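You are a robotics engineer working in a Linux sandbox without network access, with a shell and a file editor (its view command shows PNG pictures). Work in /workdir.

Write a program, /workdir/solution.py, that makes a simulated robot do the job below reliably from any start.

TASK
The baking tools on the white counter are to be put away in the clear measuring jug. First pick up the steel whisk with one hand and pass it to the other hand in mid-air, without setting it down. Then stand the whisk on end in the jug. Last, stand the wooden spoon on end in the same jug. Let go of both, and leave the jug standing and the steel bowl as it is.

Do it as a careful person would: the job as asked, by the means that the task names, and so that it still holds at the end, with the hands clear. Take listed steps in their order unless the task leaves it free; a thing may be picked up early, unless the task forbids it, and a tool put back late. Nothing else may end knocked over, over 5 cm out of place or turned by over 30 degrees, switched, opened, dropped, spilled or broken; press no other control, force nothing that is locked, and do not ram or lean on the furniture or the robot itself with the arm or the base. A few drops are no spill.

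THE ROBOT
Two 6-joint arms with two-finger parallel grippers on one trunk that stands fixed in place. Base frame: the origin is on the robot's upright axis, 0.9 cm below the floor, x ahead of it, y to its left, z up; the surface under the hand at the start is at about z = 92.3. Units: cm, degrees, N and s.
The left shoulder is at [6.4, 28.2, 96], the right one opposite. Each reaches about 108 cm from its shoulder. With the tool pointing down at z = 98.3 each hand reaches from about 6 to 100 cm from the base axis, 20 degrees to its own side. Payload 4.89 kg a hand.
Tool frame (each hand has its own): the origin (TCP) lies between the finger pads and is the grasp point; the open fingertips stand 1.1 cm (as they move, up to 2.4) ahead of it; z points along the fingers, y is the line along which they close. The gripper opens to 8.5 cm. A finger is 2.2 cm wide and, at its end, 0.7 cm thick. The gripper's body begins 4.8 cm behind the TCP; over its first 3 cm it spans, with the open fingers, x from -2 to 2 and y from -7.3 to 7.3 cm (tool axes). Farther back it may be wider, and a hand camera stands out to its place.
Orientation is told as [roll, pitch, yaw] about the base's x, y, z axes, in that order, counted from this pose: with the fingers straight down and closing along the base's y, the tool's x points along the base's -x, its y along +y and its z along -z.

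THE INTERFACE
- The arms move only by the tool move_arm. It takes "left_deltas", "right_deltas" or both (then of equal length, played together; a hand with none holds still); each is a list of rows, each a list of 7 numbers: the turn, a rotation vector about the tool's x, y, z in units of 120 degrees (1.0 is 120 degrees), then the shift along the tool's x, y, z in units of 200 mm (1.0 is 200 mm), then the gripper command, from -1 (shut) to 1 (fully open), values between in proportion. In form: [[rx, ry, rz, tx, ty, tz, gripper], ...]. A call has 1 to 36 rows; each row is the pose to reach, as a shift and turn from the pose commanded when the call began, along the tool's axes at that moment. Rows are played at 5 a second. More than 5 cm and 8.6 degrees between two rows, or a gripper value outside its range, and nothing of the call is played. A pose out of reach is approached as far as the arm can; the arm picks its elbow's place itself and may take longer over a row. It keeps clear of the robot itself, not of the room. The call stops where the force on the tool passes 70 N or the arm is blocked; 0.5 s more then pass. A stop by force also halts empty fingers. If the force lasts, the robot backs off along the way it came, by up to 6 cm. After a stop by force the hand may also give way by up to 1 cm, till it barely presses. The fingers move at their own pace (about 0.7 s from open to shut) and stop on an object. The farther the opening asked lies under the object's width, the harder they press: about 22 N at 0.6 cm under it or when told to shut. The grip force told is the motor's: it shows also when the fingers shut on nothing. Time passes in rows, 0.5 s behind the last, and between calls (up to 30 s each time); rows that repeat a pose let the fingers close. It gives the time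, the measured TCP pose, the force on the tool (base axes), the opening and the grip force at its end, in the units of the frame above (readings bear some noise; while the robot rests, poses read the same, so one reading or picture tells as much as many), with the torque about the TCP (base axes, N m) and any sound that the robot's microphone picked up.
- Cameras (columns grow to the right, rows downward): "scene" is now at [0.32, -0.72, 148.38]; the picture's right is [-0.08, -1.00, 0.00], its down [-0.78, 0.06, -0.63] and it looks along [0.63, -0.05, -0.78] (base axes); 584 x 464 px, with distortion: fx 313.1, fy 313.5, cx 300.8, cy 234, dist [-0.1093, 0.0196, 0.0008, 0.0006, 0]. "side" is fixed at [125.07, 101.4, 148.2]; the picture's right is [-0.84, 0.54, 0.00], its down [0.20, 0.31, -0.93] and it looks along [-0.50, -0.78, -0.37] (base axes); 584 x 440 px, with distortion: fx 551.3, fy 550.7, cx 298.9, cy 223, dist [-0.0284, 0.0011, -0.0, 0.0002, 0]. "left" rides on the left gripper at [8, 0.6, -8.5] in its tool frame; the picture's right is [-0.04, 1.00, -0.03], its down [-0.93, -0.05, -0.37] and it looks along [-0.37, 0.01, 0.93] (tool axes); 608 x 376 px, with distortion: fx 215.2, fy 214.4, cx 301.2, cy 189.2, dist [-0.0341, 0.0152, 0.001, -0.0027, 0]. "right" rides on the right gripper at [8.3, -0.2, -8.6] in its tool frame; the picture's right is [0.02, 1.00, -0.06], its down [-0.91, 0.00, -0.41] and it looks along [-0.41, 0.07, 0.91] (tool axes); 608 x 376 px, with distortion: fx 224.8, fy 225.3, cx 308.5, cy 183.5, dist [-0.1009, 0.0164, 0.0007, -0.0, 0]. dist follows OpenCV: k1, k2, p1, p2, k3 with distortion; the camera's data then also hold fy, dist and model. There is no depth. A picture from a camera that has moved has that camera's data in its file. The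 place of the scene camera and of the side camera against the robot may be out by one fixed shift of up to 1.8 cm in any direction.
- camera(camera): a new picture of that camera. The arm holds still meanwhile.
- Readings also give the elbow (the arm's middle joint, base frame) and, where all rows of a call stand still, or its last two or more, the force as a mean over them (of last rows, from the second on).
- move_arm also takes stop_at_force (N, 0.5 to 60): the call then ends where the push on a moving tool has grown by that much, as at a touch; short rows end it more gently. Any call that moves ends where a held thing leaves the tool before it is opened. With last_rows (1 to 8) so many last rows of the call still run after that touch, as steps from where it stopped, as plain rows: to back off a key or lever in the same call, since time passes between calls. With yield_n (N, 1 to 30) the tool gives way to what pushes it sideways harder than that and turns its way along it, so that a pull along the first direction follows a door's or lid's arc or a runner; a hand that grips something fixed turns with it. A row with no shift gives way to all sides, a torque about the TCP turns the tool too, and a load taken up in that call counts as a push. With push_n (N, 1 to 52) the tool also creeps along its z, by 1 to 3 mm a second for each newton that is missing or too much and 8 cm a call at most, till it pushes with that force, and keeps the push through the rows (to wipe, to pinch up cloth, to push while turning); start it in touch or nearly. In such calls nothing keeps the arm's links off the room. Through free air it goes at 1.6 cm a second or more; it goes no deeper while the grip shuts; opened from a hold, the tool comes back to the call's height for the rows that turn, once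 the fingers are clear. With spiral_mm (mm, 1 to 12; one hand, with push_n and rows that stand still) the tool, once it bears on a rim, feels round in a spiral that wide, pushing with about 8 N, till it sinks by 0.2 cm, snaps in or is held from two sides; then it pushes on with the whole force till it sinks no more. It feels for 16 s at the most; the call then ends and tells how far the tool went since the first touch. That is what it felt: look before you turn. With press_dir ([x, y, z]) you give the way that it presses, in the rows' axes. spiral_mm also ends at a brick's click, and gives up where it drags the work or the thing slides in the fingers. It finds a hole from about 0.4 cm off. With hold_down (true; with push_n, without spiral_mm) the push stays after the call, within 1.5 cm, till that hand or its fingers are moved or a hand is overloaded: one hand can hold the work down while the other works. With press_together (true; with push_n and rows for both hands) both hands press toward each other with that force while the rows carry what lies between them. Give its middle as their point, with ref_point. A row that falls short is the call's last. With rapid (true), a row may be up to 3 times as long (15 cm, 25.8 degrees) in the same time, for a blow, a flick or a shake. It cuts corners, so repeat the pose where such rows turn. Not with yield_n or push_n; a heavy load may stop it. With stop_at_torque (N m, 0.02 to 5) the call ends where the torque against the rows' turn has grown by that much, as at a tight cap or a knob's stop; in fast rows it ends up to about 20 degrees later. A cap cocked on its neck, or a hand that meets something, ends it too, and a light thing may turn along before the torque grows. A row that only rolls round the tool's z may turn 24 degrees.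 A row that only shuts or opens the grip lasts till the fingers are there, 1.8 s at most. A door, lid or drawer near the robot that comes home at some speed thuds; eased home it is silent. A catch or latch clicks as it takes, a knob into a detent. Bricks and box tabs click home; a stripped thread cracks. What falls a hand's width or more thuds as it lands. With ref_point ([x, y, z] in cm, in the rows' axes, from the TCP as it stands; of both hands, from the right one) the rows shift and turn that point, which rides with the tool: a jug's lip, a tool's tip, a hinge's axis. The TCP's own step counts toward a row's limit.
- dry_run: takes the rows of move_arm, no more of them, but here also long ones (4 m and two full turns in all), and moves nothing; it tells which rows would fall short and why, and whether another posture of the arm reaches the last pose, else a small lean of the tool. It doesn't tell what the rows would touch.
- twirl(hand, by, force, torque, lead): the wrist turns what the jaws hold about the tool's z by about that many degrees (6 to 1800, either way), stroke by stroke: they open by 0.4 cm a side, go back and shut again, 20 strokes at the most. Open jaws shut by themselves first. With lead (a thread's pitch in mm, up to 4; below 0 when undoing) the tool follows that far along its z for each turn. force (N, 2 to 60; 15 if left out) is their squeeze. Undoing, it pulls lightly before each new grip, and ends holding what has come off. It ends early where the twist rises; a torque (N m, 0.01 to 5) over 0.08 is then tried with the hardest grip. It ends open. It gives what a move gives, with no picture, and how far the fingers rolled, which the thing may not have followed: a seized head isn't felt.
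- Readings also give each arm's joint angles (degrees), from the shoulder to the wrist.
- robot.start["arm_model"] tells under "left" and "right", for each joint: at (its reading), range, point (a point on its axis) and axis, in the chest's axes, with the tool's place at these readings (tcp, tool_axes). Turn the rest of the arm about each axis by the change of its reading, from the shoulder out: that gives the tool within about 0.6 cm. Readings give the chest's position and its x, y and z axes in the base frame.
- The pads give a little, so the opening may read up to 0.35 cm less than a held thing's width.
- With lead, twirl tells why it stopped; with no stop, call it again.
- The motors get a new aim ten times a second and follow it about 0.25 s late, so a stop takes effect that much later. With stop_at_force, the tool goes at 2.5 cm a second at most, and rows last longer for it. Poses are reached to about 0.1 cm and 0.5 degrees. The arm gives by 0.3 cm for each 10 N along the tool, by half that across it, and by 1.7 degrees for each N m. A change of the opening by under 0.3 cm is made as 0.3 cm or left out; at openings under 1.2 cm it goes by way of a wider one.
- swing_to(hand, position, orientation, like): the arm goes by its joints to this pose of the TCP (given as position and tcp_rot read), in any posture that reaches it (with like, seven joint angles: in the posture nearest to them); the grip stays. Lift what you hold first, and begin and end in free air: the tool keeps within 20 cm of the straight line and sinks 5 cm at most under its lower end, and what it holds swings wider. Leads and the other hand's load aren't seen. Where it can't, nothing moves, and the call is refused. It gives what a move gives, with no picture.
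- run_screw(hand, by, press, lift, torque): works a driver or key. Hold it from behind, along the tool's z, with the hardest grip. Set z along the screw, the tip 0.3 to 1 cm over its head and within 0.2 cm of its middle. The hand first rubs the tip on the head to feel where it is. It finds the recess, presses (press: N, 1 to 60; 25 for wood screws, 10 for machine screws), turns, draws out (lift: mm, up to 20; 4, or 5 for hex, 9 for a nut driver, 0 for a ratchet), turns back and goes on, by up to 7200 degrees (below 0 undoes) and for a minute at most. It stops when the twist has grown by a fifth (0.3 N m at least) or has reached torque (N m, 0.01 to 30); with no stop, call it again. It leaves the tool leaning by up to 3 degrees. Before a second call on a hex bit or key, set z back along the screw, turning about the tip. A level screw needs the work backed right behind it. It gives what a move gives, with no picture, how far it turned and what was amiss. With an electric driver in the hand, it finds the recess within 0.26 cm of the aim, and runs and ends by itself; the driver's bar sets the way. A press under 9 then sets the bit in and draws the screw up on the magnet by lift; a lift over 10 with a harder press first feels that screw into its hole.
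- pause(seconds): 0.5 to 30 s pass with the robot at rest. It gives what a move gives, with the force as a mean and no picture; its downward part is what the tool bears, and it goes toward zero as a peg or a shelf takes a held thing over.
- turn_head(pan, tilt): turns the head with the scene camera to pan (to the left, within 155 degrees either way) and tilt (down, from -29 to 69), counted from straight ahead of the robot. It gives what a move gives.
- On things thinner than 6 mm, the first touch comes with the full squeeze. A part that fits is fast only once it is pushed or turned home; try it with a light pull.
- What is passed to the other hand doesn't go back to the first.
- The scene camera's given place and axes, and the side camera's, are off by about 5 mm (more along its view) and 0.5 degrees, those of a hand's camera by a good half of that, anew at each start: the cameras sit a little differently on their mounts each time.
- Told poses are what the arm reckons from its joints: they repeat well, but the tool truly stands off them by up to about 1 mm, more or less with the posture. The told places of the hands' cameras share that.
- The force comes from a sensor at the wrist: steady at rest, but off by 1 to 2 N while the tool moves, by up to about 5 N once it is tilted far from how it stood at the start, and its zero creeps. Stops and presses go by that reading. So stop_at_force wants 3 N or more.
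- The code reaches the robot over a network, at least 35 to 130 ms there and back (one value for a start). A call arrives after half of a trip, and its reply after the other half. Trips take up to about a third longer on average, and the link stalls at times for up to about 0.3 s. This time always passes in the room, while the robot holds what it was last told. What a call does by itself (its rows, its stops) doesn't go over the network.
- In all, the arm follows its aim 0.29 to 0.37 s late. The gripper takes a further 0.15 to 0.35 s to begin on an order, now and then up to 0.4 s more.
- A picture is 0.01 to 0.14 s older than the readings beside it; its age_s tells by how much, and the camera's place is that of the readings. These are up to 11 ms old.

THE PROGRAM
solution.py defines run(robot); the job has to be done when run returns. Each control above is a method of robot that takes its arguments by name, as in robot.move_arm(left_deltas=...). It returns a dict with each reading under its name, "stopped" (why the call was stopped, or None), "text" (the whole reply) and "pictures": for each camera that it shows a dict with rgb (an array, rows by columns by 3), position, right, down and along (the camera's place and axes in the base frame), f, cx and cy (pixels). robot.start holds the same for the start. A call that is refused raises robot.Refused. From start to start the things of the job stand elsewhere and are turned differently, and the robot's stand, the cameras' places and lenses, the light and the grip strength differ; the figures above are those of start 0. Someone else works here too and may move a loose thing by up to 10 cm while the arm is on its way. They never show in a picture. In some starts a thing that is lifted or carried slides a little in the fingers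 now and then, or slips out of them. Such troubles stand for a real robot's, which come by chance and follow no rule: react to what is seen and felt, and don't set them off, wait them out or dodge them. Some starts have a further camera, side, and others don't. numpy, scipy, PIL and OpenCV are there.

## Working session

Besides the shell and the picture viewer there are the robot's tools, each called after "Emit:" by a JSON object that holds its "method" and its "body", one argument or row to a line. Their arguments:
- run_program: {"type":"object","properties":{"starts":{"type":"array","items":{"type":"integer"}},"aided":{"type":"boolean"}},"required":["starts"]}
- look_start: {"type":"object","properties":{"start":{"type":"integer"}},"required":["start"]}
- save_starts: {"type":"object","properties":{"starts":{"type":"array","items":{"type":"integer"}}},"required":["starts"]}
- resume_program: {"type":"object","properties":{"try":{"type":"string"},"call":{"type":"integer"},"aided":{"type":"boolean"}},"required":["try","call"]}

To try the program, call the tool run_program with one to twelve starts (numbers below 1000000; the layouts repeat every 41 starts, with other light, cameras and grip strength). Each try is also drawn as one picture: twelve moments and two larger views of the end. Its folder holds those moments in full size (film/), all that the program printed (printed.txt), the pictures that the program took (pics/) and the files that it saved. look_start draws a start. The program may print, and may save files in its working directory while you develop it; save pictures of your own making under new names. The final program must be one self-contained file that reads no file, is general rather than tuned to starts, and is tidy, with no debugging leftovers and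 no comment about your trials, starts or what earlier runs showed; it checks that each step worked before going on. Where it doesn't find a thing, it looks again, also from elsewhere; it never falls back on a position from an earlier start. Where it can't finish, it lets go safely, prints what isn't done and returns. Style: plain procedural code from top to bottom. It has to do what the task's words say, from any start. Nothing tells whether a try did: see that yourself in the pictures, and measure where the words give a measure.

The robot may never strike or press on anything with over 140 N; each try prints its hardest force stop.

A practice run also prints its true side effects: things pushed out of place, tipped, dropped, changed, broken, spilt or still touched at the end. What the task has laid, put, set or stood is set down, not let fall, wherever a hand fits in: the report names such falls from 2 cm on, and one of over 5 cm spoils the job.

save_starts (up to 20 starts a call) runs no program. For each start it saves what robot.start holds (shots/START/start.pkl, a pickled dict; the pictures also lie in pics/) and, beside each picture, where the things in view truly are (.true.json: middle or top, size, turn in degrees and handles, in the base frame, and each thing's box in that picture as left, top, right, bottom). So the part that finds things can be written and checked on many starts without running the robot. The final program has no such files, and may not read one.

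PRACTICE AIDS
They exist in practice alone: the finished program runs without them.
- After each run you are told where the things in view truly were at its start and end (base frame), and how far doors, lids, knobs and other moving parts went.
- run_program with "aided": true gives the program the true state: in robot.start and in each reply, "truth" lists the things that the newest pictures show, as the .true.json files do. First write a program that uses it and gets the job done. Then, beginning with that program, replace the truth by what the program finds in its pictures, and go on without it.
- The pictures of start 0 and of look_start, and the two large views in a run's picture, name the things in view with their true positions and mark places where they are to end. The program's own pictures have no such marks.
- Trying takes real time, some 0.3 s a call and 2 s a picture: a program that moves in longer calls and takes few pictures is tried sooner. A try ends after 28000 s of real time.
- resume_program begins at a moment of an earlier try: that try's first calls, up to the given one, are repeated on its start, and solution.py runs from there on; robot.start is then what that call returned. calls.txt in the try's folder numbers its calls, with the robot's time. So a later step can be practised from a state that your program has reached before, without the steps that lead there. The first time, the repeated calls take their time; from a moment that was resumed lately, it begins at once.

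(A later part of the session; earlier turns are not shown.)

```bash
cd /workdir && cat src/a_kin.py src/b_body.py src/c_view.py src/d_map.py
```

```text
"""Puts the whisk (passed from hand to hand) and then the wooden spoon into the measuring jug.

Lengths are in cm and angles in degrees. A pose is a 4 x 4 matrix in the base frame. A utensil's
own frame has its origin at its middle and x toward its head; z is up while it lies flat.
"""
from types import SimpleNamespace

import cv2
import numpy as np
from scipy import ndimage
from scipy.spatial.transform import Rotation

X, Y, UP = np.eye(3)
SIDE = {"left": 1.0, "right": -1.0}
OTHER = {"left": "right", "right": "left"}
OPEN = 8.5

# The left arm; the right one is its mirror image.
ARM_FOOT = np.array([6.0, 42.0, 96.0])
UPPER_ARM, FOREARM, WRIST_LINK, HAND_LENGTH, WRIST_OFFSET = 42.5, 39.2, 10.0, 24.2, 13.4
JOINT_LOW = np.array([-100.0, -50.0, 9.0, -60.0, 18.0, -172.0])
JOINT_HIGH = np.array([100.0, 100.0, 150.0, 240.0, 158.0, 172.0])


# ---------------------------------------------------------------- geometry

def unit(v):
    v = np.asarray(v, float)
    return v / np.maximum(np.linalg.norm(v, axis=-1, keepdims=True), 1e-9)


def dot(a, b):
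    return np.sum(a * b, axis=-1)


def col(a):
    return np.asarray(a, float)[..., None]


def heading(degrees):
    a = np.radians(degrees)
    return np.stack([np.cos(a), np.sin(a), np.zeros_like(a)], -1)


def bearing(v):
    return np.degrees(np.arctan2(v[..., 1], v[..., 0]))


def pose_from(origin, z, x):
    """Poses with this z axis, and with their x axis as near to x as that allows."""
    origin, z, x = np.broadcast_arrays(np.asarray(origin, float), unit(z), np.asarray(x, float))
    x = unit(x - col(dot(x, z)) * z)
    T = np.zeros(origin.shape[:-1] + (4, 4))
    T[..., :3, :] = np.stack([x, np.cross(z, x), z, origin], -1)
    T[..., 3, 3] = 1
    return T


def shift(v):
    return pose_from(v, UP, X)


def turn(axis, degrees):
    v = unit(axis) * col(np.radians(degrees))
    R = Rotation.from_rotvec(v.reshape(-1, 3)).as_matrix().reshape(v.shape + (3,))
    return pose_from(np.zeros(3), R[..., 2], R[..., 0])


def place(T):
    return T[..., :3, 3]


def axis(T, i):
    return T[..., :3, i]


def carry(T, points):
    return points @ np.swapaxes(T[..., :3, :3], -1, -2) + place(T)[..., None, :]


def grid(*ranges):
    return [g.ravel() for g in np.meshgrid(*ranges, indexing="ij")]


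def foot(hand):
    return ARM_FOOT * [1, SIDE[hand], 1]


def joints_for(hand, T):
    """Joint angles (elbow up) for tool poses; NaN where a pose is out of reach."""
    mirror = np.array([1, SIDE[hand], 1])
    x, z = axis(T, 0) * mirror, axis(T, 2) * mirror
    wrist = place(T) * mirror - HAND_LENGTH * z - ARM_FOOT
    with np.errstate(invalid="ignore"):
        swing = bearing(wrist) + np.degrees(np.arcsin(WRIST_OFFSET / np.hypot(wrist[..., 0], wrist[..., 1])))
        out, across = heading(swing), heading(swing + 90)
        pitch = np.arctan2(-dot(z, out), -z[..., 2])
        link = col(np.cos(pitch)) * out - col(np.sin(pitch)) * UP
        end = wrist - WRIST_LINK * link
        a, b = dot(end, out), end[..., 2]
        bend = np.arccos((a * a + b * b - UPPER_ARM ** 2 - FOREARM ** 2) / (2 * UPPER_ARM * FOREARM))
        lean = np.arctan2(a, b) - np.arctan2(FOREARM * np.sin(bend), UPPER_ARM + FOREARM * np.cos(bend))
        roll = np.arctan2(dot(x, np.cross(z, link)), -dot(x, link))
        q = np.degrees(np.stack([-np.radians(swing), lean, bend, lean + bend - pitch,
                                 np.arccos(-dot(z, across)), roll], -1))
    return np.where(((q > JOINT_LOW) & (q < JOINT_HIGH)).all(-1, keepdims=True), q, np.nan)


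def arm_at(hand, q):
    """Tool poses for joint angles, and the corners of the arm from the shoulder to the wrist."""
    out, across = heading(-q[..., 0]), heading(90 - q[..., 0])
    lean, bend, nod, tilt, roll = (col(np.radians(q[..., i])) for i in range(1, 6))
    pitch = lean + bend - nod
    link = np.cos(pitch) * out - np.sin(pitch) * UP
    z = -np.cos(tilt) * across - np.sin(tilt) * (np.sin(pitch) * out + np.cos(pitch) * UP)
    x = np.sin(roll) * np.cross(z, link) - np.cos(roll) * link
    elbow = ARM_FOOT + UPPER_ARM * (np.sin(lean) * out + np.cos(lean) * UP)
    end = elbow + FOREARM * (np.sin(lean + bend) * out + np.cos(lean + bend) * UP)
    inward = -WRIST_OFFSET * across
    wrist = end + inward + WRIST_LINK * link
    corners = np.stack([ARM_FOOT + inward, elbow + inward, elbow, end, end + inward, wrist], -2)
    mirror = np.array([1, SIDE[hand], 1])
    return pose_from((wrist + HAND_LENGTH * z) * mirror, z * mirror, x * mirror), corners * mirror


def hand_balls(opening):
    """Balls (x, y, z, radius) round a gripper and its camera, in the tool frame; the fingertips come first."""
    gap = opening / 2
    ahead = fingertips_ahead(opening)
    balls = [(0, s * (gap + 0.3), ahead - back, 1.1) for back in (1.0, 3.0) for s in (-1, 1)]
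    balls += [(0, s * y, z, r) for s in (-1, 1)
              for y, z, r in ((gap + 1.2, ahead - 5.6, 2.0), (3.4 + 0.45 * gap, -7.0, 2.2), (4.6, -9.5, 2.2))]
    balls += [(0, 0, -8.0, 3.2), (8.6, 0, -9.8, 3.5), (4.8, 0, -12.5, 2.5)]
    balls += [(0, 0, -z, 4.5) for z in (12, 16, 20, 24.5)]
    return np.array(balls, float)


def fingertips_ahead(opening):
    return np.sqrt(5.7 ** 2 - (opening / 2 - 0.6) ** 2) - 3.3


def moved_balls(T, balls):
    points = carry(T, balls[:, :3])
    return np.concatenate([points, np.broadcast_to(balls[:, 3:], points.shape[:-1] + (1,))], -1)


def arm_balls(hand, q, opening):
    """Balls round the hand and the whole arm, in the base frame."""
    T, corners = arm_at(hand, q)
    parts = [moved_balls(T, hand_balls(opening))]
    for link, steps, radius in ((0, np.linspace(0.4, 1, 5), 6.0), (1, [-0.1, 0.4, 0.8], 6.0),
                                (2, np.linspace(0.12, 1, 8), 4.5), (3, [-0.1, 0.35, 0.7], 4.5),
                                (4, [-0.15, 0.25, 0.65], 4.5)):
        a, b = corners[..., link, None, :], corners[..., link + 1, None, :]
        points = a + col(steps) * (b - a)
        parts.append(np.concatenate([points, np.full(points.shape[:-1] + (1,), radius)], -1))
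    return np.concatenate(parts, -2)


def tool_pose(reading, hand):
    R = Rotation.from_euler("xyz", reading[hand + "_tcp_rot"], degrees=True).as_matrix()
    return pose_from(reading[hand + "_position"], -R[:, 2], -R[:, 0])


def joint_angles(reading, hand):
    return np.delete(reading[hand + "_joint angles"], 2)


# ---------------------------------------------------------------- pictures

def blur(image, sigma):
    return cv2.GaussianBlur(image, (0, 0), sigma)


def project(view, points):
    p = (points - view.eye) @ view.matrix.T
    return np.where(p[..., 2:] > 1, p[..., :2] / np.maximum(p[..., 2:], 1), -1e4)


def sample(image, pixels):
    """Image values at pixel positions of any shape; 0 outside the image."""
    flat = pixels.reshape(-1, 2).astype(np.float32)
    padded = np.pad(flat, ((0, -len(flat) % 4096), (0, 0))).reshape(-1, 4096, 2)
    values = cv2.remap(image, padded, None, cv2.INTER_LINEAR).reshape((-1,) + image.shape[2:])
    return values[:len(flat)].reshape(pixels.shape[:-1] + image.shape[2:])


def hide_robot(view, reading):
    """Takes the robot's own hands and arms out of the view's valid pixels."""
    dome = unit(np.column_stack(grid([-1, 0, 1], [-1, 0, 1], [-1, 0, 1])))
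    for hand in SIDE:
        opening = reading[hand + "_grip_width"]
        balls = arm_balls(hand, joint_angles(reading, hand), opening)
        shapes = list(balls[:, None, :3] + 1.15 * balls[:, None, 3:] * dome)
        if hand == view.name:
            gap, tip = opening / 2, fingertips_ahead(opening)
            boxes = [((-2.4, 2.4), (-7.5, 7.5), (-7, -4.5))]
            for s in (-1, 1):
                boxes += [((-1.4, 1.4), (s * (gap - 0.3), s * (gap + 1.1)), (tip - 4.5, tip + 0.3)),
                          ((-2.2, 2.2), (s * (gap - 1.2), s * (gap + 3.4)), (-7, tip - 3.6))]
            shapes = shapes[len(hand_balls(opening)):]
            shapes += [carry(tool_pose(reading, hand), np.column_stack(grid(*box))) for box in boxes]
        for shape in shapes:
            pixels = project(view, shape)
            pixels = pixels[np.abs(pixels).max(1) < 5000]
            if len(pixels) > 2:
                cv2.fillConvexPoly(view.valid, cv2.convexHull(pixels.astype(np.int32)), 0)


def make_view(name, picture, reading):
    """A picture freed of distortion, with its colours counted from the counter's white."""
    border = 30
    rgb = picture["rgb"].astype(np.float32)
    lens = np.array([[picture["f"], 0, picture["cx"]], [0, picture.get("fy", picture["f"]), picture["cy"]], [0, 0, 1]])
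    ideal = lens + np.outer([border, border, 0], UP)
    size = (rgb.shape[1] + 2 * border, rgb.shape[0] + 2 * border)
    u, v = cv2.initUndistortRectifyMap(lens, np.array(picture.get("dist", np.zeros(5)), float), None, ideal, size,
                                       cv2.CV_32FC1)
    valid = (u > 1) & (v > 1) & (u < rgb.shape[1] - 2) & (v < rgb.shape[0] - 2)
    rgb = np.maximum(cv2.remap(rgb, u, v, cv2.INTER_CUBIC, borderMode=cv2.BORDER_REPLICATE), 0) + 12
    view = SimpleNamespace(name=name, eye=np.array(picture["position"], float), valid=valid.astype(np.float32),
                           focus=picture["f"], marks={},
                           matrix=ideal @ np.array([picture["right"], picture["down"], picture["along"]]))
    hide_robot(view, reading)
    light = rgb.mean(-1)
    low, high = np.percentile(light[valid], [80, 97])
    view.colour = np.log(rgb / np.median(rgb[valid & (light >= low) & (light <= high)], axis=0))
    view.grey = view.colour.mean(-1)
    return view


# ---------------------------------------------------------------- the counter and what stands on it

def stereo_points(view, others):
    """Points in space for the textured pixels of a view, by sweeping level planes through its neighbours."""
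    def pattern(v):
        small = cv2.pyrDown(v.grey + 0.5 * (v.colour[..., 2] - v.colour[..., 0]))
        valid = cv2.erode(v.valid[::2, ::2], np.ones((5, 5)))
        detail = small - blur(small, 1.6)
        return detail / np.sqrt(blur(detail * detail, 2.0) + 0.008 ** 2) * valid, valid

    def window(image):
        return cv2.blur(image, (7, 7))

    half = np.diag([0.5, 0.5, 1.0])
    to_ray = np.linalg.inv(half @ view.matrix)
    own, own_valid = pattern(view)
    own_power = window(own * own)
    patterns = [pattern(v) for v in others]
    nearness = np.linspace(1 / 150, 1 / 14, 96)
    scores = []
    for near in nearness:
        first, second = np.zeros_like(own), np.zeros_like(own)
        for v, (image, _) in zip(others, patterns):
            warp = half @ v.matrix @ (np.eye(3) - near * np.outer(view.eye - v.eye, UP)) @ to_ray
            image = cv2.warpPerspective(image, warp, own.shape[::-1], flags=cv2.INTER_LINEAR | cv2.WARP_INVERSE_MAP)
            match = 2 * window(own * image) / (own_power + window(image * image) + 0.02)
            first, second = np.maximum(first, match), np.maximum(second, np.minimum(first, match))
        scores.append((first + second) / 2)
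    scores = np.array(scores)
    best = scores.argmax(0)
    rows, cols = np.nonzero((scores.max(0) > 0.68) & (own_valid > 0) & (np.abs(own) > 0.25)
                            & (best > 0) & (best < len(nearness) - 1))
    best, scores = best[rows, cols], scores[:, rows, cols]
    below, peak, above = (scores[best + k, np.arange(len(best))] for k in (-1, 0, 1))
    rival = np.where(np.abs(col(np.arange(len(nearness))) - best) > 3, scores, -1).max(0, initial=-1)
    level = best + 0.5 * (below - above) / (below - 2 * peak + above - 1e-6)
    rays = np.column_stack([cols, rows, np.ones(len(rows))]) @ to_ray.T
    keep = (peak - rival > 0.08) & (unit(rays)[:, 2] < -0.2)
    drop = 1 / np.interp(level[keep], np.arange(len(nearness)), nearness)
    return view.eye - rays[keep] * col(drop / rays[keep, 2])


def stereo_clouds(views):
    clouds = []
    for view in views:
        others = sorted((v for v in views if v.name == view.name and v is not view),
                        key=lambda v: np.linalg.norm(v.eye - view.eye))
        clouds.append(stereo_points(view, others[:4]))
    return clouds


def counter_level(views, clouds):
    """The height at which most points lie, as the mean over the two hand cameras."""
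    edges = np.arange(80, 104, 0.1)
    levels = []
    for hand in SIDE:
        z = np.concatenate([cloud[:, 2] for view, cloud in zip(views, clouds) if view.name == hand])
        levels.append(edges[ndimage.gaussian_filter1d(np.histogram(z, edges)[0] * 1.0, 3).argmax()] + 0.05)
    return float(np.mean(levels))


MAP_CORNER = np.array([10.0, -100.0])
MAP_SIZE = (130, 220, 64)


def height_map(clouds, level):
    """For each square cm of the counter, how high something stands on it."""
    votes = np.zeros(MAP_SIZE, np.uint8)
    hits = np.zeros(MAP_SIZE, np.uint8)
    for cloud in clouds:
        cells = np.round(cloud - [*MAP_CORNER, level]).astype(int)
        cells = cells[((cells >= [0, 0, 4]) & (cells < MAP_SIZE)).all(1)]
        seen = np.zeros(MAP_SIZE, np.uint8)
        seen[tuple(cells.T)] = 1
        hits += seen
        votes += ndimage.maximum_filter(seen, 3)
    return (((votes >= 3) & (hits >= 2)) * np.arange(MAP_SIZE[2])).max(-1).astype(np.float32)
```

```bash
cd /workdir && cat src/f_room.py src/g_look.py
```

```text
# ---------------------------------------------------------------- room to move

TRUNK = np.array([(0, 0, z, 8.0) for z in range(90, 160, 8)] + [(*foot(hand), 8.0) for hand in SIDE])
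RULED_OUT = 100.0


def gaps_between(balls, others):
    """For each ball, the gap to the nearest of the others."""
    a, b = balls[..., :3], others[..., :3]
    squares = col(dot(a, a)) + dot(b, b)[..., None, :] - 2 * a @ np.swapaxes(b, -1, -2)
    return (np.sqrt(np.maximum(squares, 0)) - others[..., None, :, 3]).min(-1) - balls[..., 3]


def on_map(job, field, points):
    cells = np.moveaxis(points - [*MAP_CORNER, job.level], -1, 0)[:field.ndim]
    return ndimage.map_coordinates(field, cells, order=1, mode="nearest")


def at_jug(job, thing):
    """Tells whether a thing was last known in the jug or over it."""
    if thing.name not in job.poses or "jug" not in job.poses:
        return False
    offsets = carry(job.poses[thing.name], thing.balls[:, :3]) - place(job.poses["jug"])
    return np.hypot(offsets[:, 0], offsets[:, 1]).min() < JUG.rim_radius


def surroundings(job, hand, but=()):
    """Balls round the trunk, the other arm and the things of the job, save for those named."""
    other, balls = OTHER[hand], [TRUNK]
    if other not in but:
        balls.append(arm_balls(other, joint_angles(job.reading, other), job.reading[other + "_grip_width"]))
        if job.holder == other and job.utensil.name not in but:
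            balls.append(moved_balls(held_pose(job), job.utensil.balls))
    for thing in THINGS:
        if thing.name in job.poses and thing.name not in but and (thing.name not in job.lost or at_jug(job, thing)):
            balls.append(moved_balls(job.poses[thing.name], thing.balls))
    return np.concatenate(balls)


def gaps_around(job, balls, others, low=0):
    """Each ball's gap to everything else; the first few (low) may come near the counter."""
    above = balls[..., 2] - job.level + 20 * (np.arange(balls.shape[-2]) < low)
    free = np.minimum(on_map(job, job.room, balls[..., :3]) - 0.7, above)
    return np.minimum(free - balls[..., 3], gaps_between(balls, others))


def crowding(gaps, scale=1.5):
    return np.exp(-gaps / scale).sum(-1) + RULED_OUT * (gaps.min(-1) < 0)


def exposure(job, load):
    """The cost of holding a utensil where a fall would do harm: high up, near the edge, or over other things."""
    below = load[..., :3] * [1, 1, 0] + (job.level + 3) * UP
    return (4 * ramp(on_map(job, job.inland, below), 18, -5).mean(-1) + ramp(on_map(job, job.room, below), 8, 0).mean(-1)
            + (load[..., 2].mean(-1) - job.level) / 15)


def joint_strain(job, hand, q, opening, others, load=None, low=0):
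    """The cost of arm postures: for being near to anything, to the arm itself or to the end of its reach."""
    balls = arm_balls(hand, q, opening)
    count = len(hand_balls(opening))
    if load is not None:
        balls, count = np.concatenate([load, balls], -2), count + load.shape[-2]
    own = gaps_between(balls[..., :count, :], balls[..., count:-8, :])
    margin = np.minimum(q - JOINT_LOW, JOINT_HIGH - q)
    return crowding(gaps_around(job, balls, others, low)) + crowding(own, 0.8) + np.exp(-margin / 7).sum(-1)


def strain(job, hand, T, opening, others, load=None, low=0):
    """The cost of tool poses, with a little for the way there."""
    q = joints_for(hand, T)
    good = ~np.isnan(q[:, 0])
    cost = np.full(len(T), 1e6)
    if good.any():
        cost[good] = joint_strain(job, hand, q[good], opening, others, None if load is None else load[good], low)
        cost[good] += np.linalg.norm(q[good] - joint_angles(job.reading, hand), axis=-1) / 400
    return cost


def search(job, cost, bounds, tries=2000):
    """The values within bounds that cost least, and that cost: random tries, then ever closer ones."""
    low, high = np.array(bounds, float).T
    values = job.random.uniform(low, high, (tries, len(low)))
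    costs = np.concatenate([cost(batch) for batch in np.array_split(values, tries // 250)])
    for spread in 0.15 * 0.72 ** np.arange(8):
        best = np.argsort(costs)[:12]
        fresh = np.repeat(values[best], 16, 0)
        fresh = np.clip(fresh + spread * (high - low) * job.random.normal(size=fresh.shape), low, high)
        values, costs = np.concatenate([values[best], fresh]), np.concatenate([costs[best], cost(fresh)])
    return values[costs.argmin()], costs.min()


# ---------------------------------------------------------------- moving

def require(condition, trouble):
    if not condition:
        raise RuntimeError(trouble)


def has_grip(job, hand):
    return job.opening[hand] == 0 and job.reading[hand + "_grip_width"] > 0.45


def held_pose(job):
    return tool_pose(job.reading, job.holder) @ job.hold


def take_hold(job, hand, T):
    """Notes that a hand holds the utensil, which was at T before the pads drew it between them."""
    hold = np.linalg.inv(tool_pose(job.reading, hand)) @ T
    along = unit(axis(hold, 0) * [1, 0, 1])
    job.holder, job.hold = hand, pose_from(place(hold) * [1, 0, 1], np.cross(along, axis(hold, 1)), along)
    job.poses.pop(job.utensil.name, None)


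def leave_hold(job):
    """Notes that the utensil is held no more. It has to be looked for, and so has what it may have pushed."""
    job.poses[job.utensil.name], job.holder = held_pose(job), None
    job.lost.add(job.utensil.name)
    if at_jug(job, job.utensil):
        job.lost, job.done = job.lost | job.done, set()


def play(job, hand, poses, **options):
    """Takes a hand through poses, one a row. Tells whether it was stopped on the way."""
    for part in np.array_split(poses, (len(poses) + 23) // 24):
        rows = np.linalg.inv(tool_pose(job.reading, hand)) @ part
        turns = Rotation.from_matrix(rows[:, :3, :3]).as_rotvec(degrees=True)
        rows = np.column_stack([turns / 120, place(rows) / 20, np.full(len(rows), 2 * job.opening[hand] / OPEN - 1)])
        job.reading = job.robot.move_arm(**{hand + "_deltas": rows.tolist()}, **options)
        if job.holder and not has_grip(job, job.holder):
            leave_hold(job)
            raise RuntimeError("the %s slipped out of the fingers" % job.utensil.name)
        if job.reading["stopped"]:
            require(options, "the arm was stopped: %s" % job.reading["stopped"])
            return True
    return False


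def set_grip(job, hand, opening):
    job.opening[hand] = opening
    play(job, hand, np.array([tool_pose(job.reading, hand)] * 5))


def paced(path_at, step):
    """Poses along a path (given from 0 to 1), at most step apart, with a gentle start and end."""
    fine = np.linspace(0, 1, 60)
    moves = np.linalg.inv(path_at(fine[:-1])) @ path_at(fine[1:])
    turns = np.degrees(Rotation.from_matrix(moves[:, :3, :3]).magnitude())
    way = np.append(0, np.cumsum(np.maximum(np.linalg.norm(place(moves), axis=-1), turns / 1.75) + 1e-6))
    strides = np.array([0.4] + [1.0] * int(way[-1] / step + 0.3) + [0.4, 0.0])
    return path_at(np.interp(way[-1] * np.cumsum(strides) / strides.sum(), way, fine))


def glide(job, hand, goal, step=2.0, **options):
    """Moves a hand straight to a pose. Tells whether a touch ended the move."""
    start = tool_pose(job.reading, hand)
    twist = Rotation.from_matrix(start[:3, :3].T @ goal[:3, :3]).as_rotvec(degrees=True)

    def path_at(t):
        return shift(col(t) * (place(goal) - place(start))) @ start @ turn(twist, t * np.linalg.norm(twist))

    return play(job, hand, paced(path_at, step), **options)


def travel(job, hand, goal):
    """Moves a hand to a pose, on a way that is bent clear of everything."""
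    start, end = joint_angles(job.reading, hand), joints_for(hand, goal)
    require(not np.isnan(end).any(), "a pose is out of reach")
    others = surroundings(job, hand)
    opening = max(job.opening[hand], job.reading[hand + "_grip_width"])

    def joints_at(bends, t):
        t = col(t)
        early, late = bends[..., None, :6], bends[..., None, 6:]
        return start + t * (end - start) + 4 * t * (1 - t) * ((1 - t) * early + t * late)

    def strains(q):
        if job.holder != hand:
            return joint_strain(job, hand, q, opening, others)
        load = moved_balls(arm_at(hand, q)[0] @ job.hold, job.utensil.balls)
        return joint_strain(job, hand, q, opening, others, load) + 0.4 * exposure(job, load)

    def cost(bends):
        return strains(joints_at(bends, times)).mean(-1) + np.linalg.norm(bends, axis=-1) / 150

    count = int(np.clip(np.abs((end - start) * [2, 2, 1.5, 1, 1, 0.6]).max() / 3.5, 5, 32))
    lifts = np.array([[0, -a, -b * a, -a - b * a, 0, 0] * 2 for a in (0, 6, 12, 20, 30) for b in (-1, 0)], float)
    for effort in (1, 1.5, 2):
        times = np.linspace(0, 1, int(effort * count))
        bends, direct = np.zeros(12), strains(joints_at(np.zeros(12), times))
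        if direct.max() > direct[[0, -1]].max() + 0.15:
            spread = effort * np.array([7, 7, 9, 14, 14, 14] * 2)
            bends, _ = climb(job.random, lambda b: -cost(b), lifts[cost(lifts).argmin()], spread, int(8 * effort), 30)
        _, free_stretches = ndimage.label(strains(joints_at(bends, np.linspace(0, 1, 80))) < RULED_OUT)
        if free_stretches == 1:
            break
    require(free_stretches == 1, "there is no free way for the arm")
    play(job, hand, paced(lambda t: arm_at(hand, joints_at(bends, t))[0], 3.2 if job.holder == hand else 4.0))


# ---------------------------------------------------------------- looking

def line_of_sight(reading, hand):
    """A hand camera's place in the tool frame, aimed at the middle of what the fingers leave free."""
    picture, to_tool = reading["pictures"][hand], np.linalg.inv(tool_pose(reading, hand))
    along = to_tool[:3, :3] @ picture["along"]
    top = np.arctan2(-along[0], along[2]) - np.arctan2(picture["cy"], picture["f"])
    middle = (top + np.radians(34)) / 2
    return pose_from((to_tool @ [*picture["position"], 1])[:3], [-np.sin(middle), 0, np.cos(middle)], X)


def look(job, hand):
    return make_view(hand, job.robot.camera(camera=hand)["pictures"][hand], job.reading)


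def look_from(job, hand, targets, distance, directions, keep_off=TRUNK):
    """Brings a free hand's camera to see some points, from near the best of some directions, and looks."""
    others = np.concatenate([surroundings(job, hand), keep_off])
    screens = surroundings(job, hand, but=[thing.name for thing in THINGS])
    middle = np.mean(targets, 0)

    def poses(values):
        away = heading(values[:, 0]) * col(np.cos(np.radians(values[:, 1]))) + col(np.sin(np.radians(values[:, 1]))) * UP
        eye = pose_from(middle + values[:, 2:3] * away, -away, foot(hand) - middle - 60 * UP) @ turn(UP, values[:, 3])
        return eye, eye @ np.linalg.inv(job.sight[hand])

    def hidden(eye, target):
        ray = target + col(np.linspace(0.25, 0.85, 8)) * (place(eye) - target)[:, None]
        return ramp(gaps_around(job, np.pad(ray, ((0, 0), (0, 0), (0, 1))), screens, 8), 4, -1).max(-1)

    def cost(values):
        eye, T = poses(values)
        askew = 1 + (axis(eye, 2) @ unit(directions).T).min(-1)
        return (strain(job, hand, T, OPEN, others) + 1.5 * sum(hidden(eye, target) for target in targets) + 4 * askew
                + ((values[:, 2] - distance) / 18) ** 2 + (values[:, 3] / 150) ** 2)

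    values, least = search(job, cost, [(-200, 200), (10, 89), (distance - 5, distance + 45), (-90, 90)], 1200)
    if least < RULED_OUT:
        job.opening[hand] = OPEN
        travel(job, hand, poses(values[None])[1][0])
    return look(job, hand)


def lookout(job, hand, ahead, step):
    """A pose high over the counter; the steps from 0 to 7 look ever farther out."""
    eye, target = carry(turn(UP, ahead), np.array([[36 + 4.6 * step, SIDE[hand] * 19 + 3 * (-1) ** step, 42],
                                                   [45 + 7.5 * step, SIDE[hand] * 12 - 3, -4]]) + ARM_FOOT[2] * UP)
    eyes = eye + col(sorted(range(-50, 51), key=abs)) * unit((foot(hand) - eye) * [1, 1, 0])
    poses = pose_from(eyes, target - eyes, -heading(ahead)) @ np.linalg.inv(job.sight[hand])
    bend = joints_for(hand, poses)[:, 2]
    return poses[np.argmax((bend > 25) & (np.linalg.norm((eyes - foot(hand))[:, :2], axis=-1) > 27))]


def note(job, thing, T):
    """Notes where a thing rests; what stands in the jug goes along with it."""
    if thing is JUG:
        for name in job.done:
            job.poses[name] = shift(place(T) - place(job.poses["jug"])) @ job.poses[name]
    job.poses[thing.name] = T


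def chart(job, views):
    """Finds the counter's height and extent, the things of the job, and what else stands there. A thing that is
    not clearly seen stays lost, and its likeliest place is noted for a closer look."""
    clouds = stereo_clouds(views)
    job.level = counter_level(views, clouds)
    job.top = counter_top(views, job.level)
    job.inland = ndimage.distance_transform_edt(job.top) - ndimage.distance_transform_edt(~job.top)
    heights, squares = height_map(clouds, job.level), plan_view(job.level, 1.0)
    tops = np.concatenate([squares + col(heights) * UP, col(0 * heights)], -1)
    near = job.top & (np.minimum(*(np.linalg.norm(squares - foot(hand), axis=-1) for hand in SIDE)) < 116)
    for thing in THINGS:
        if thing.name not in job.done:
            T, score = find(views[6::3] + views[-2:-1] if thing is JUG else views, thing, job.level, near)
            if score > thing.least_score:
                note(job, thing, T)
                job.lost.discard(thing.name)
            elif T is not None and thing.name in job.lost and not at_jug(job, thing):
                note(job, thing, T)
        if thing.name not in job.lost:
            gaps = gaps_between(tops, moved_balls(job.poses[thing.name], thing.balls))
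            heights[gaps < (1.5 if thing is JUG else np.where(heights < 7, 4, 2))] = 0
    patches, _ = ndimage.label(heights, np.ones((3, 3)))
    heights[(patches == 0) | (np.bincount(patches.ravel())[patches] < 7)] = -1
    job.room = ndimage.distance_transform_edt(np.arange(MAP_SIZE[2]) > col(heights))


def survey(job):
    """Looks all over the counter; if it has done so before, from other places."""
    ahead, views = job.ahead + (0 if job.top is None else job.random.uniform(-12, 12)), []
    for step in range(8):
        for hand in SIDE:
            travel(job, hand, lookout(job, hand, ahead, step))
            views.append(look(job, hand))
    chart(job, views)


def looks_down_on(views, thing, T):
    """Tells whether a view shows the thing steeply enough to tell how far away it is."""
    return any(unit(view.eye - place(T))[2] > 0.62 for view in best_views(views, thing, T, len(views)))


def confirm(job, thing, views):
    """Tells whether the views show a resting thing about where it was last seen, and corrects its pose."""
    (T, score), *rivals = fits_along(views, thing, job.poses[thing.name], job.level)
    bar = max([thing.least_score] + [s - 0.02 for rival, s in rivals if np.linalg.norm(place(rival - T)) > 2.5])
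    if score < bar or np.linalg.norm(place(T - job.poses[thing.name])) > 2.5:
        job.lost.add(thing.name)
        return False
    if thing is not JUG or looks_down_on(views, thing, T):
        note(job, thing, T)
    return True


def seek(job, thing):
    """Looks for a lost thing from several sides round its last place, and then all over the counter."""
    if thing.name in job.poses:
        spot = place(job.poses[thing.name]) * [1, 1, 0] + job.level * UP
        hand = min((hand for hand in SIDE if hand != job.holder), key=lambda hand: np.linalg.norm(foot(hand) - spot))
        near = job.top & (np.linalg.norm(plan_view(job.level, 1.0) - spot, axis=-1) < (16 if thing is JUG else 35))
        views = []
        for aside, margin in ((-35, None), (35, 0.08), (0, 0)):
            direction = heading(bearing(foot(hand) - spot) + aside) + 1.5 * UP
            views.append(look_from(job, hand, [spot + 3 * UP], 43, [direction]))
            if margin is not None:
                T, score = find(views, thing, job.level, near)
                if score > thing.least_score + margin:
                    note(job, thing, T)
                    job.lost.discard(thing.name)
                    return
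    if job.holder is None:
        survey(job)
    require(thing.name not in job.lost, "the %s is not to be seen" % thing.name)


def fit_anywhere(job, views, thing, pose_of, bounds, spread, tries, last):
    """Like fit, but from anywhere within bounds; where in doubt, near the last known pose."""
    def cost(values):
        T = pose_of(values)
        return 0.07 * ramp(np.linalg.norm(place(T - last), axis=-1), 1.5, 5) - match(views, thing, T)

    return fit(views, thing, pose_of, search(job, cost, bounds, tries)[0], spread)


def check_hold(job, views):
    """Corrects the held utensil's pose for any sliding between the pads."""
    thing, tool = job.utensil, tool_pose(job.reading, job.holder)
    along = axis(job.hold, 0)

    def pose_of(values):
        slid = turn(Y, values[..., 2]) @ shift(values[..., :1] * along + values[..., 1:2] * np.cross(along, Y))
        return tool @ slid @ job.hold @ turn(X, values[..., 3] * (thing is SPOON))

    if not best_views(views, thing, held_pose(job), 1):
        return
    bounds, spread = [(-5, 5), (-1.5, 1.5), (-35, 35), (-20, 20)], [0.6, 0.4, 3, 6]
    values, score = fit(views, thing, pose_of, np.zeros(4), spread)
    far, far_score = fit_anywhere(job, views, thing, pose_of, bounds, spread, 2000, held_pose(job))
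    if far_score > score + 0.07:
        values, score = far, far_score
    if score > thing.least_score:
        job.hold = np.linalg.inv(tool) @ pose_of(values)


def seen_in_jug(job, thing, views):
    """Tells whether the views show the utensil standing in the jug, and notes how it stands."""
    best, last = thing.least_in_jug, job.poses[thing.name]
    for end in thing.end_grips:
        def pose_of(values):
            return pose_in_jug(job, thing, end, values)

        room = JUG.floor_radius + 0.8 - lowest_ball(thing, end)[3]
        bounds = [(-200, 200), (2 * thing.foot_back - 1, room), (-room, room), (-100, 100), (4, 5.5)]
        values, score = fit_anywhere(job, views, thing, pose_of, bounds, [4, 0.4, 0.4, 15, 0.3], 5000, last)
        if score > best:
            best, job.poses[thing.name] = score, pose_of(values)
    return best > thing.least_in_jug


def check_jug(job):
    """Looks, with both hands and from several sides, which of the utensils let go at the jug stand in it."""
    for steepness in (1.5, 0.8, 3.0):
        unseen = [thing for thing in UTENSILS if thing.name in job.lost and at_jug(job, thing)]
        if job.holder or not unseen:
            return
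        spot, across = place(job.poses["jug"]), unit(np.cross(axis(job.poses[unseen[0].name], 0), UP))
        hands = sorted(SIDE, key=lambda hand: np.linalg.norm(job.reading[hand + "_position"] - spot))
        views = [look_from(job, hand, spot + col([5, 19]) * UP, 36, steepness * UP + [across, -across]) for hand in hands]
        if not confirm(job, JUG, views):
            seek(job, JUG)
        job.done |= {thing.name for thing in unseen if seen_in_jug(job, thing, views)}
        job.lost -= job.done
```

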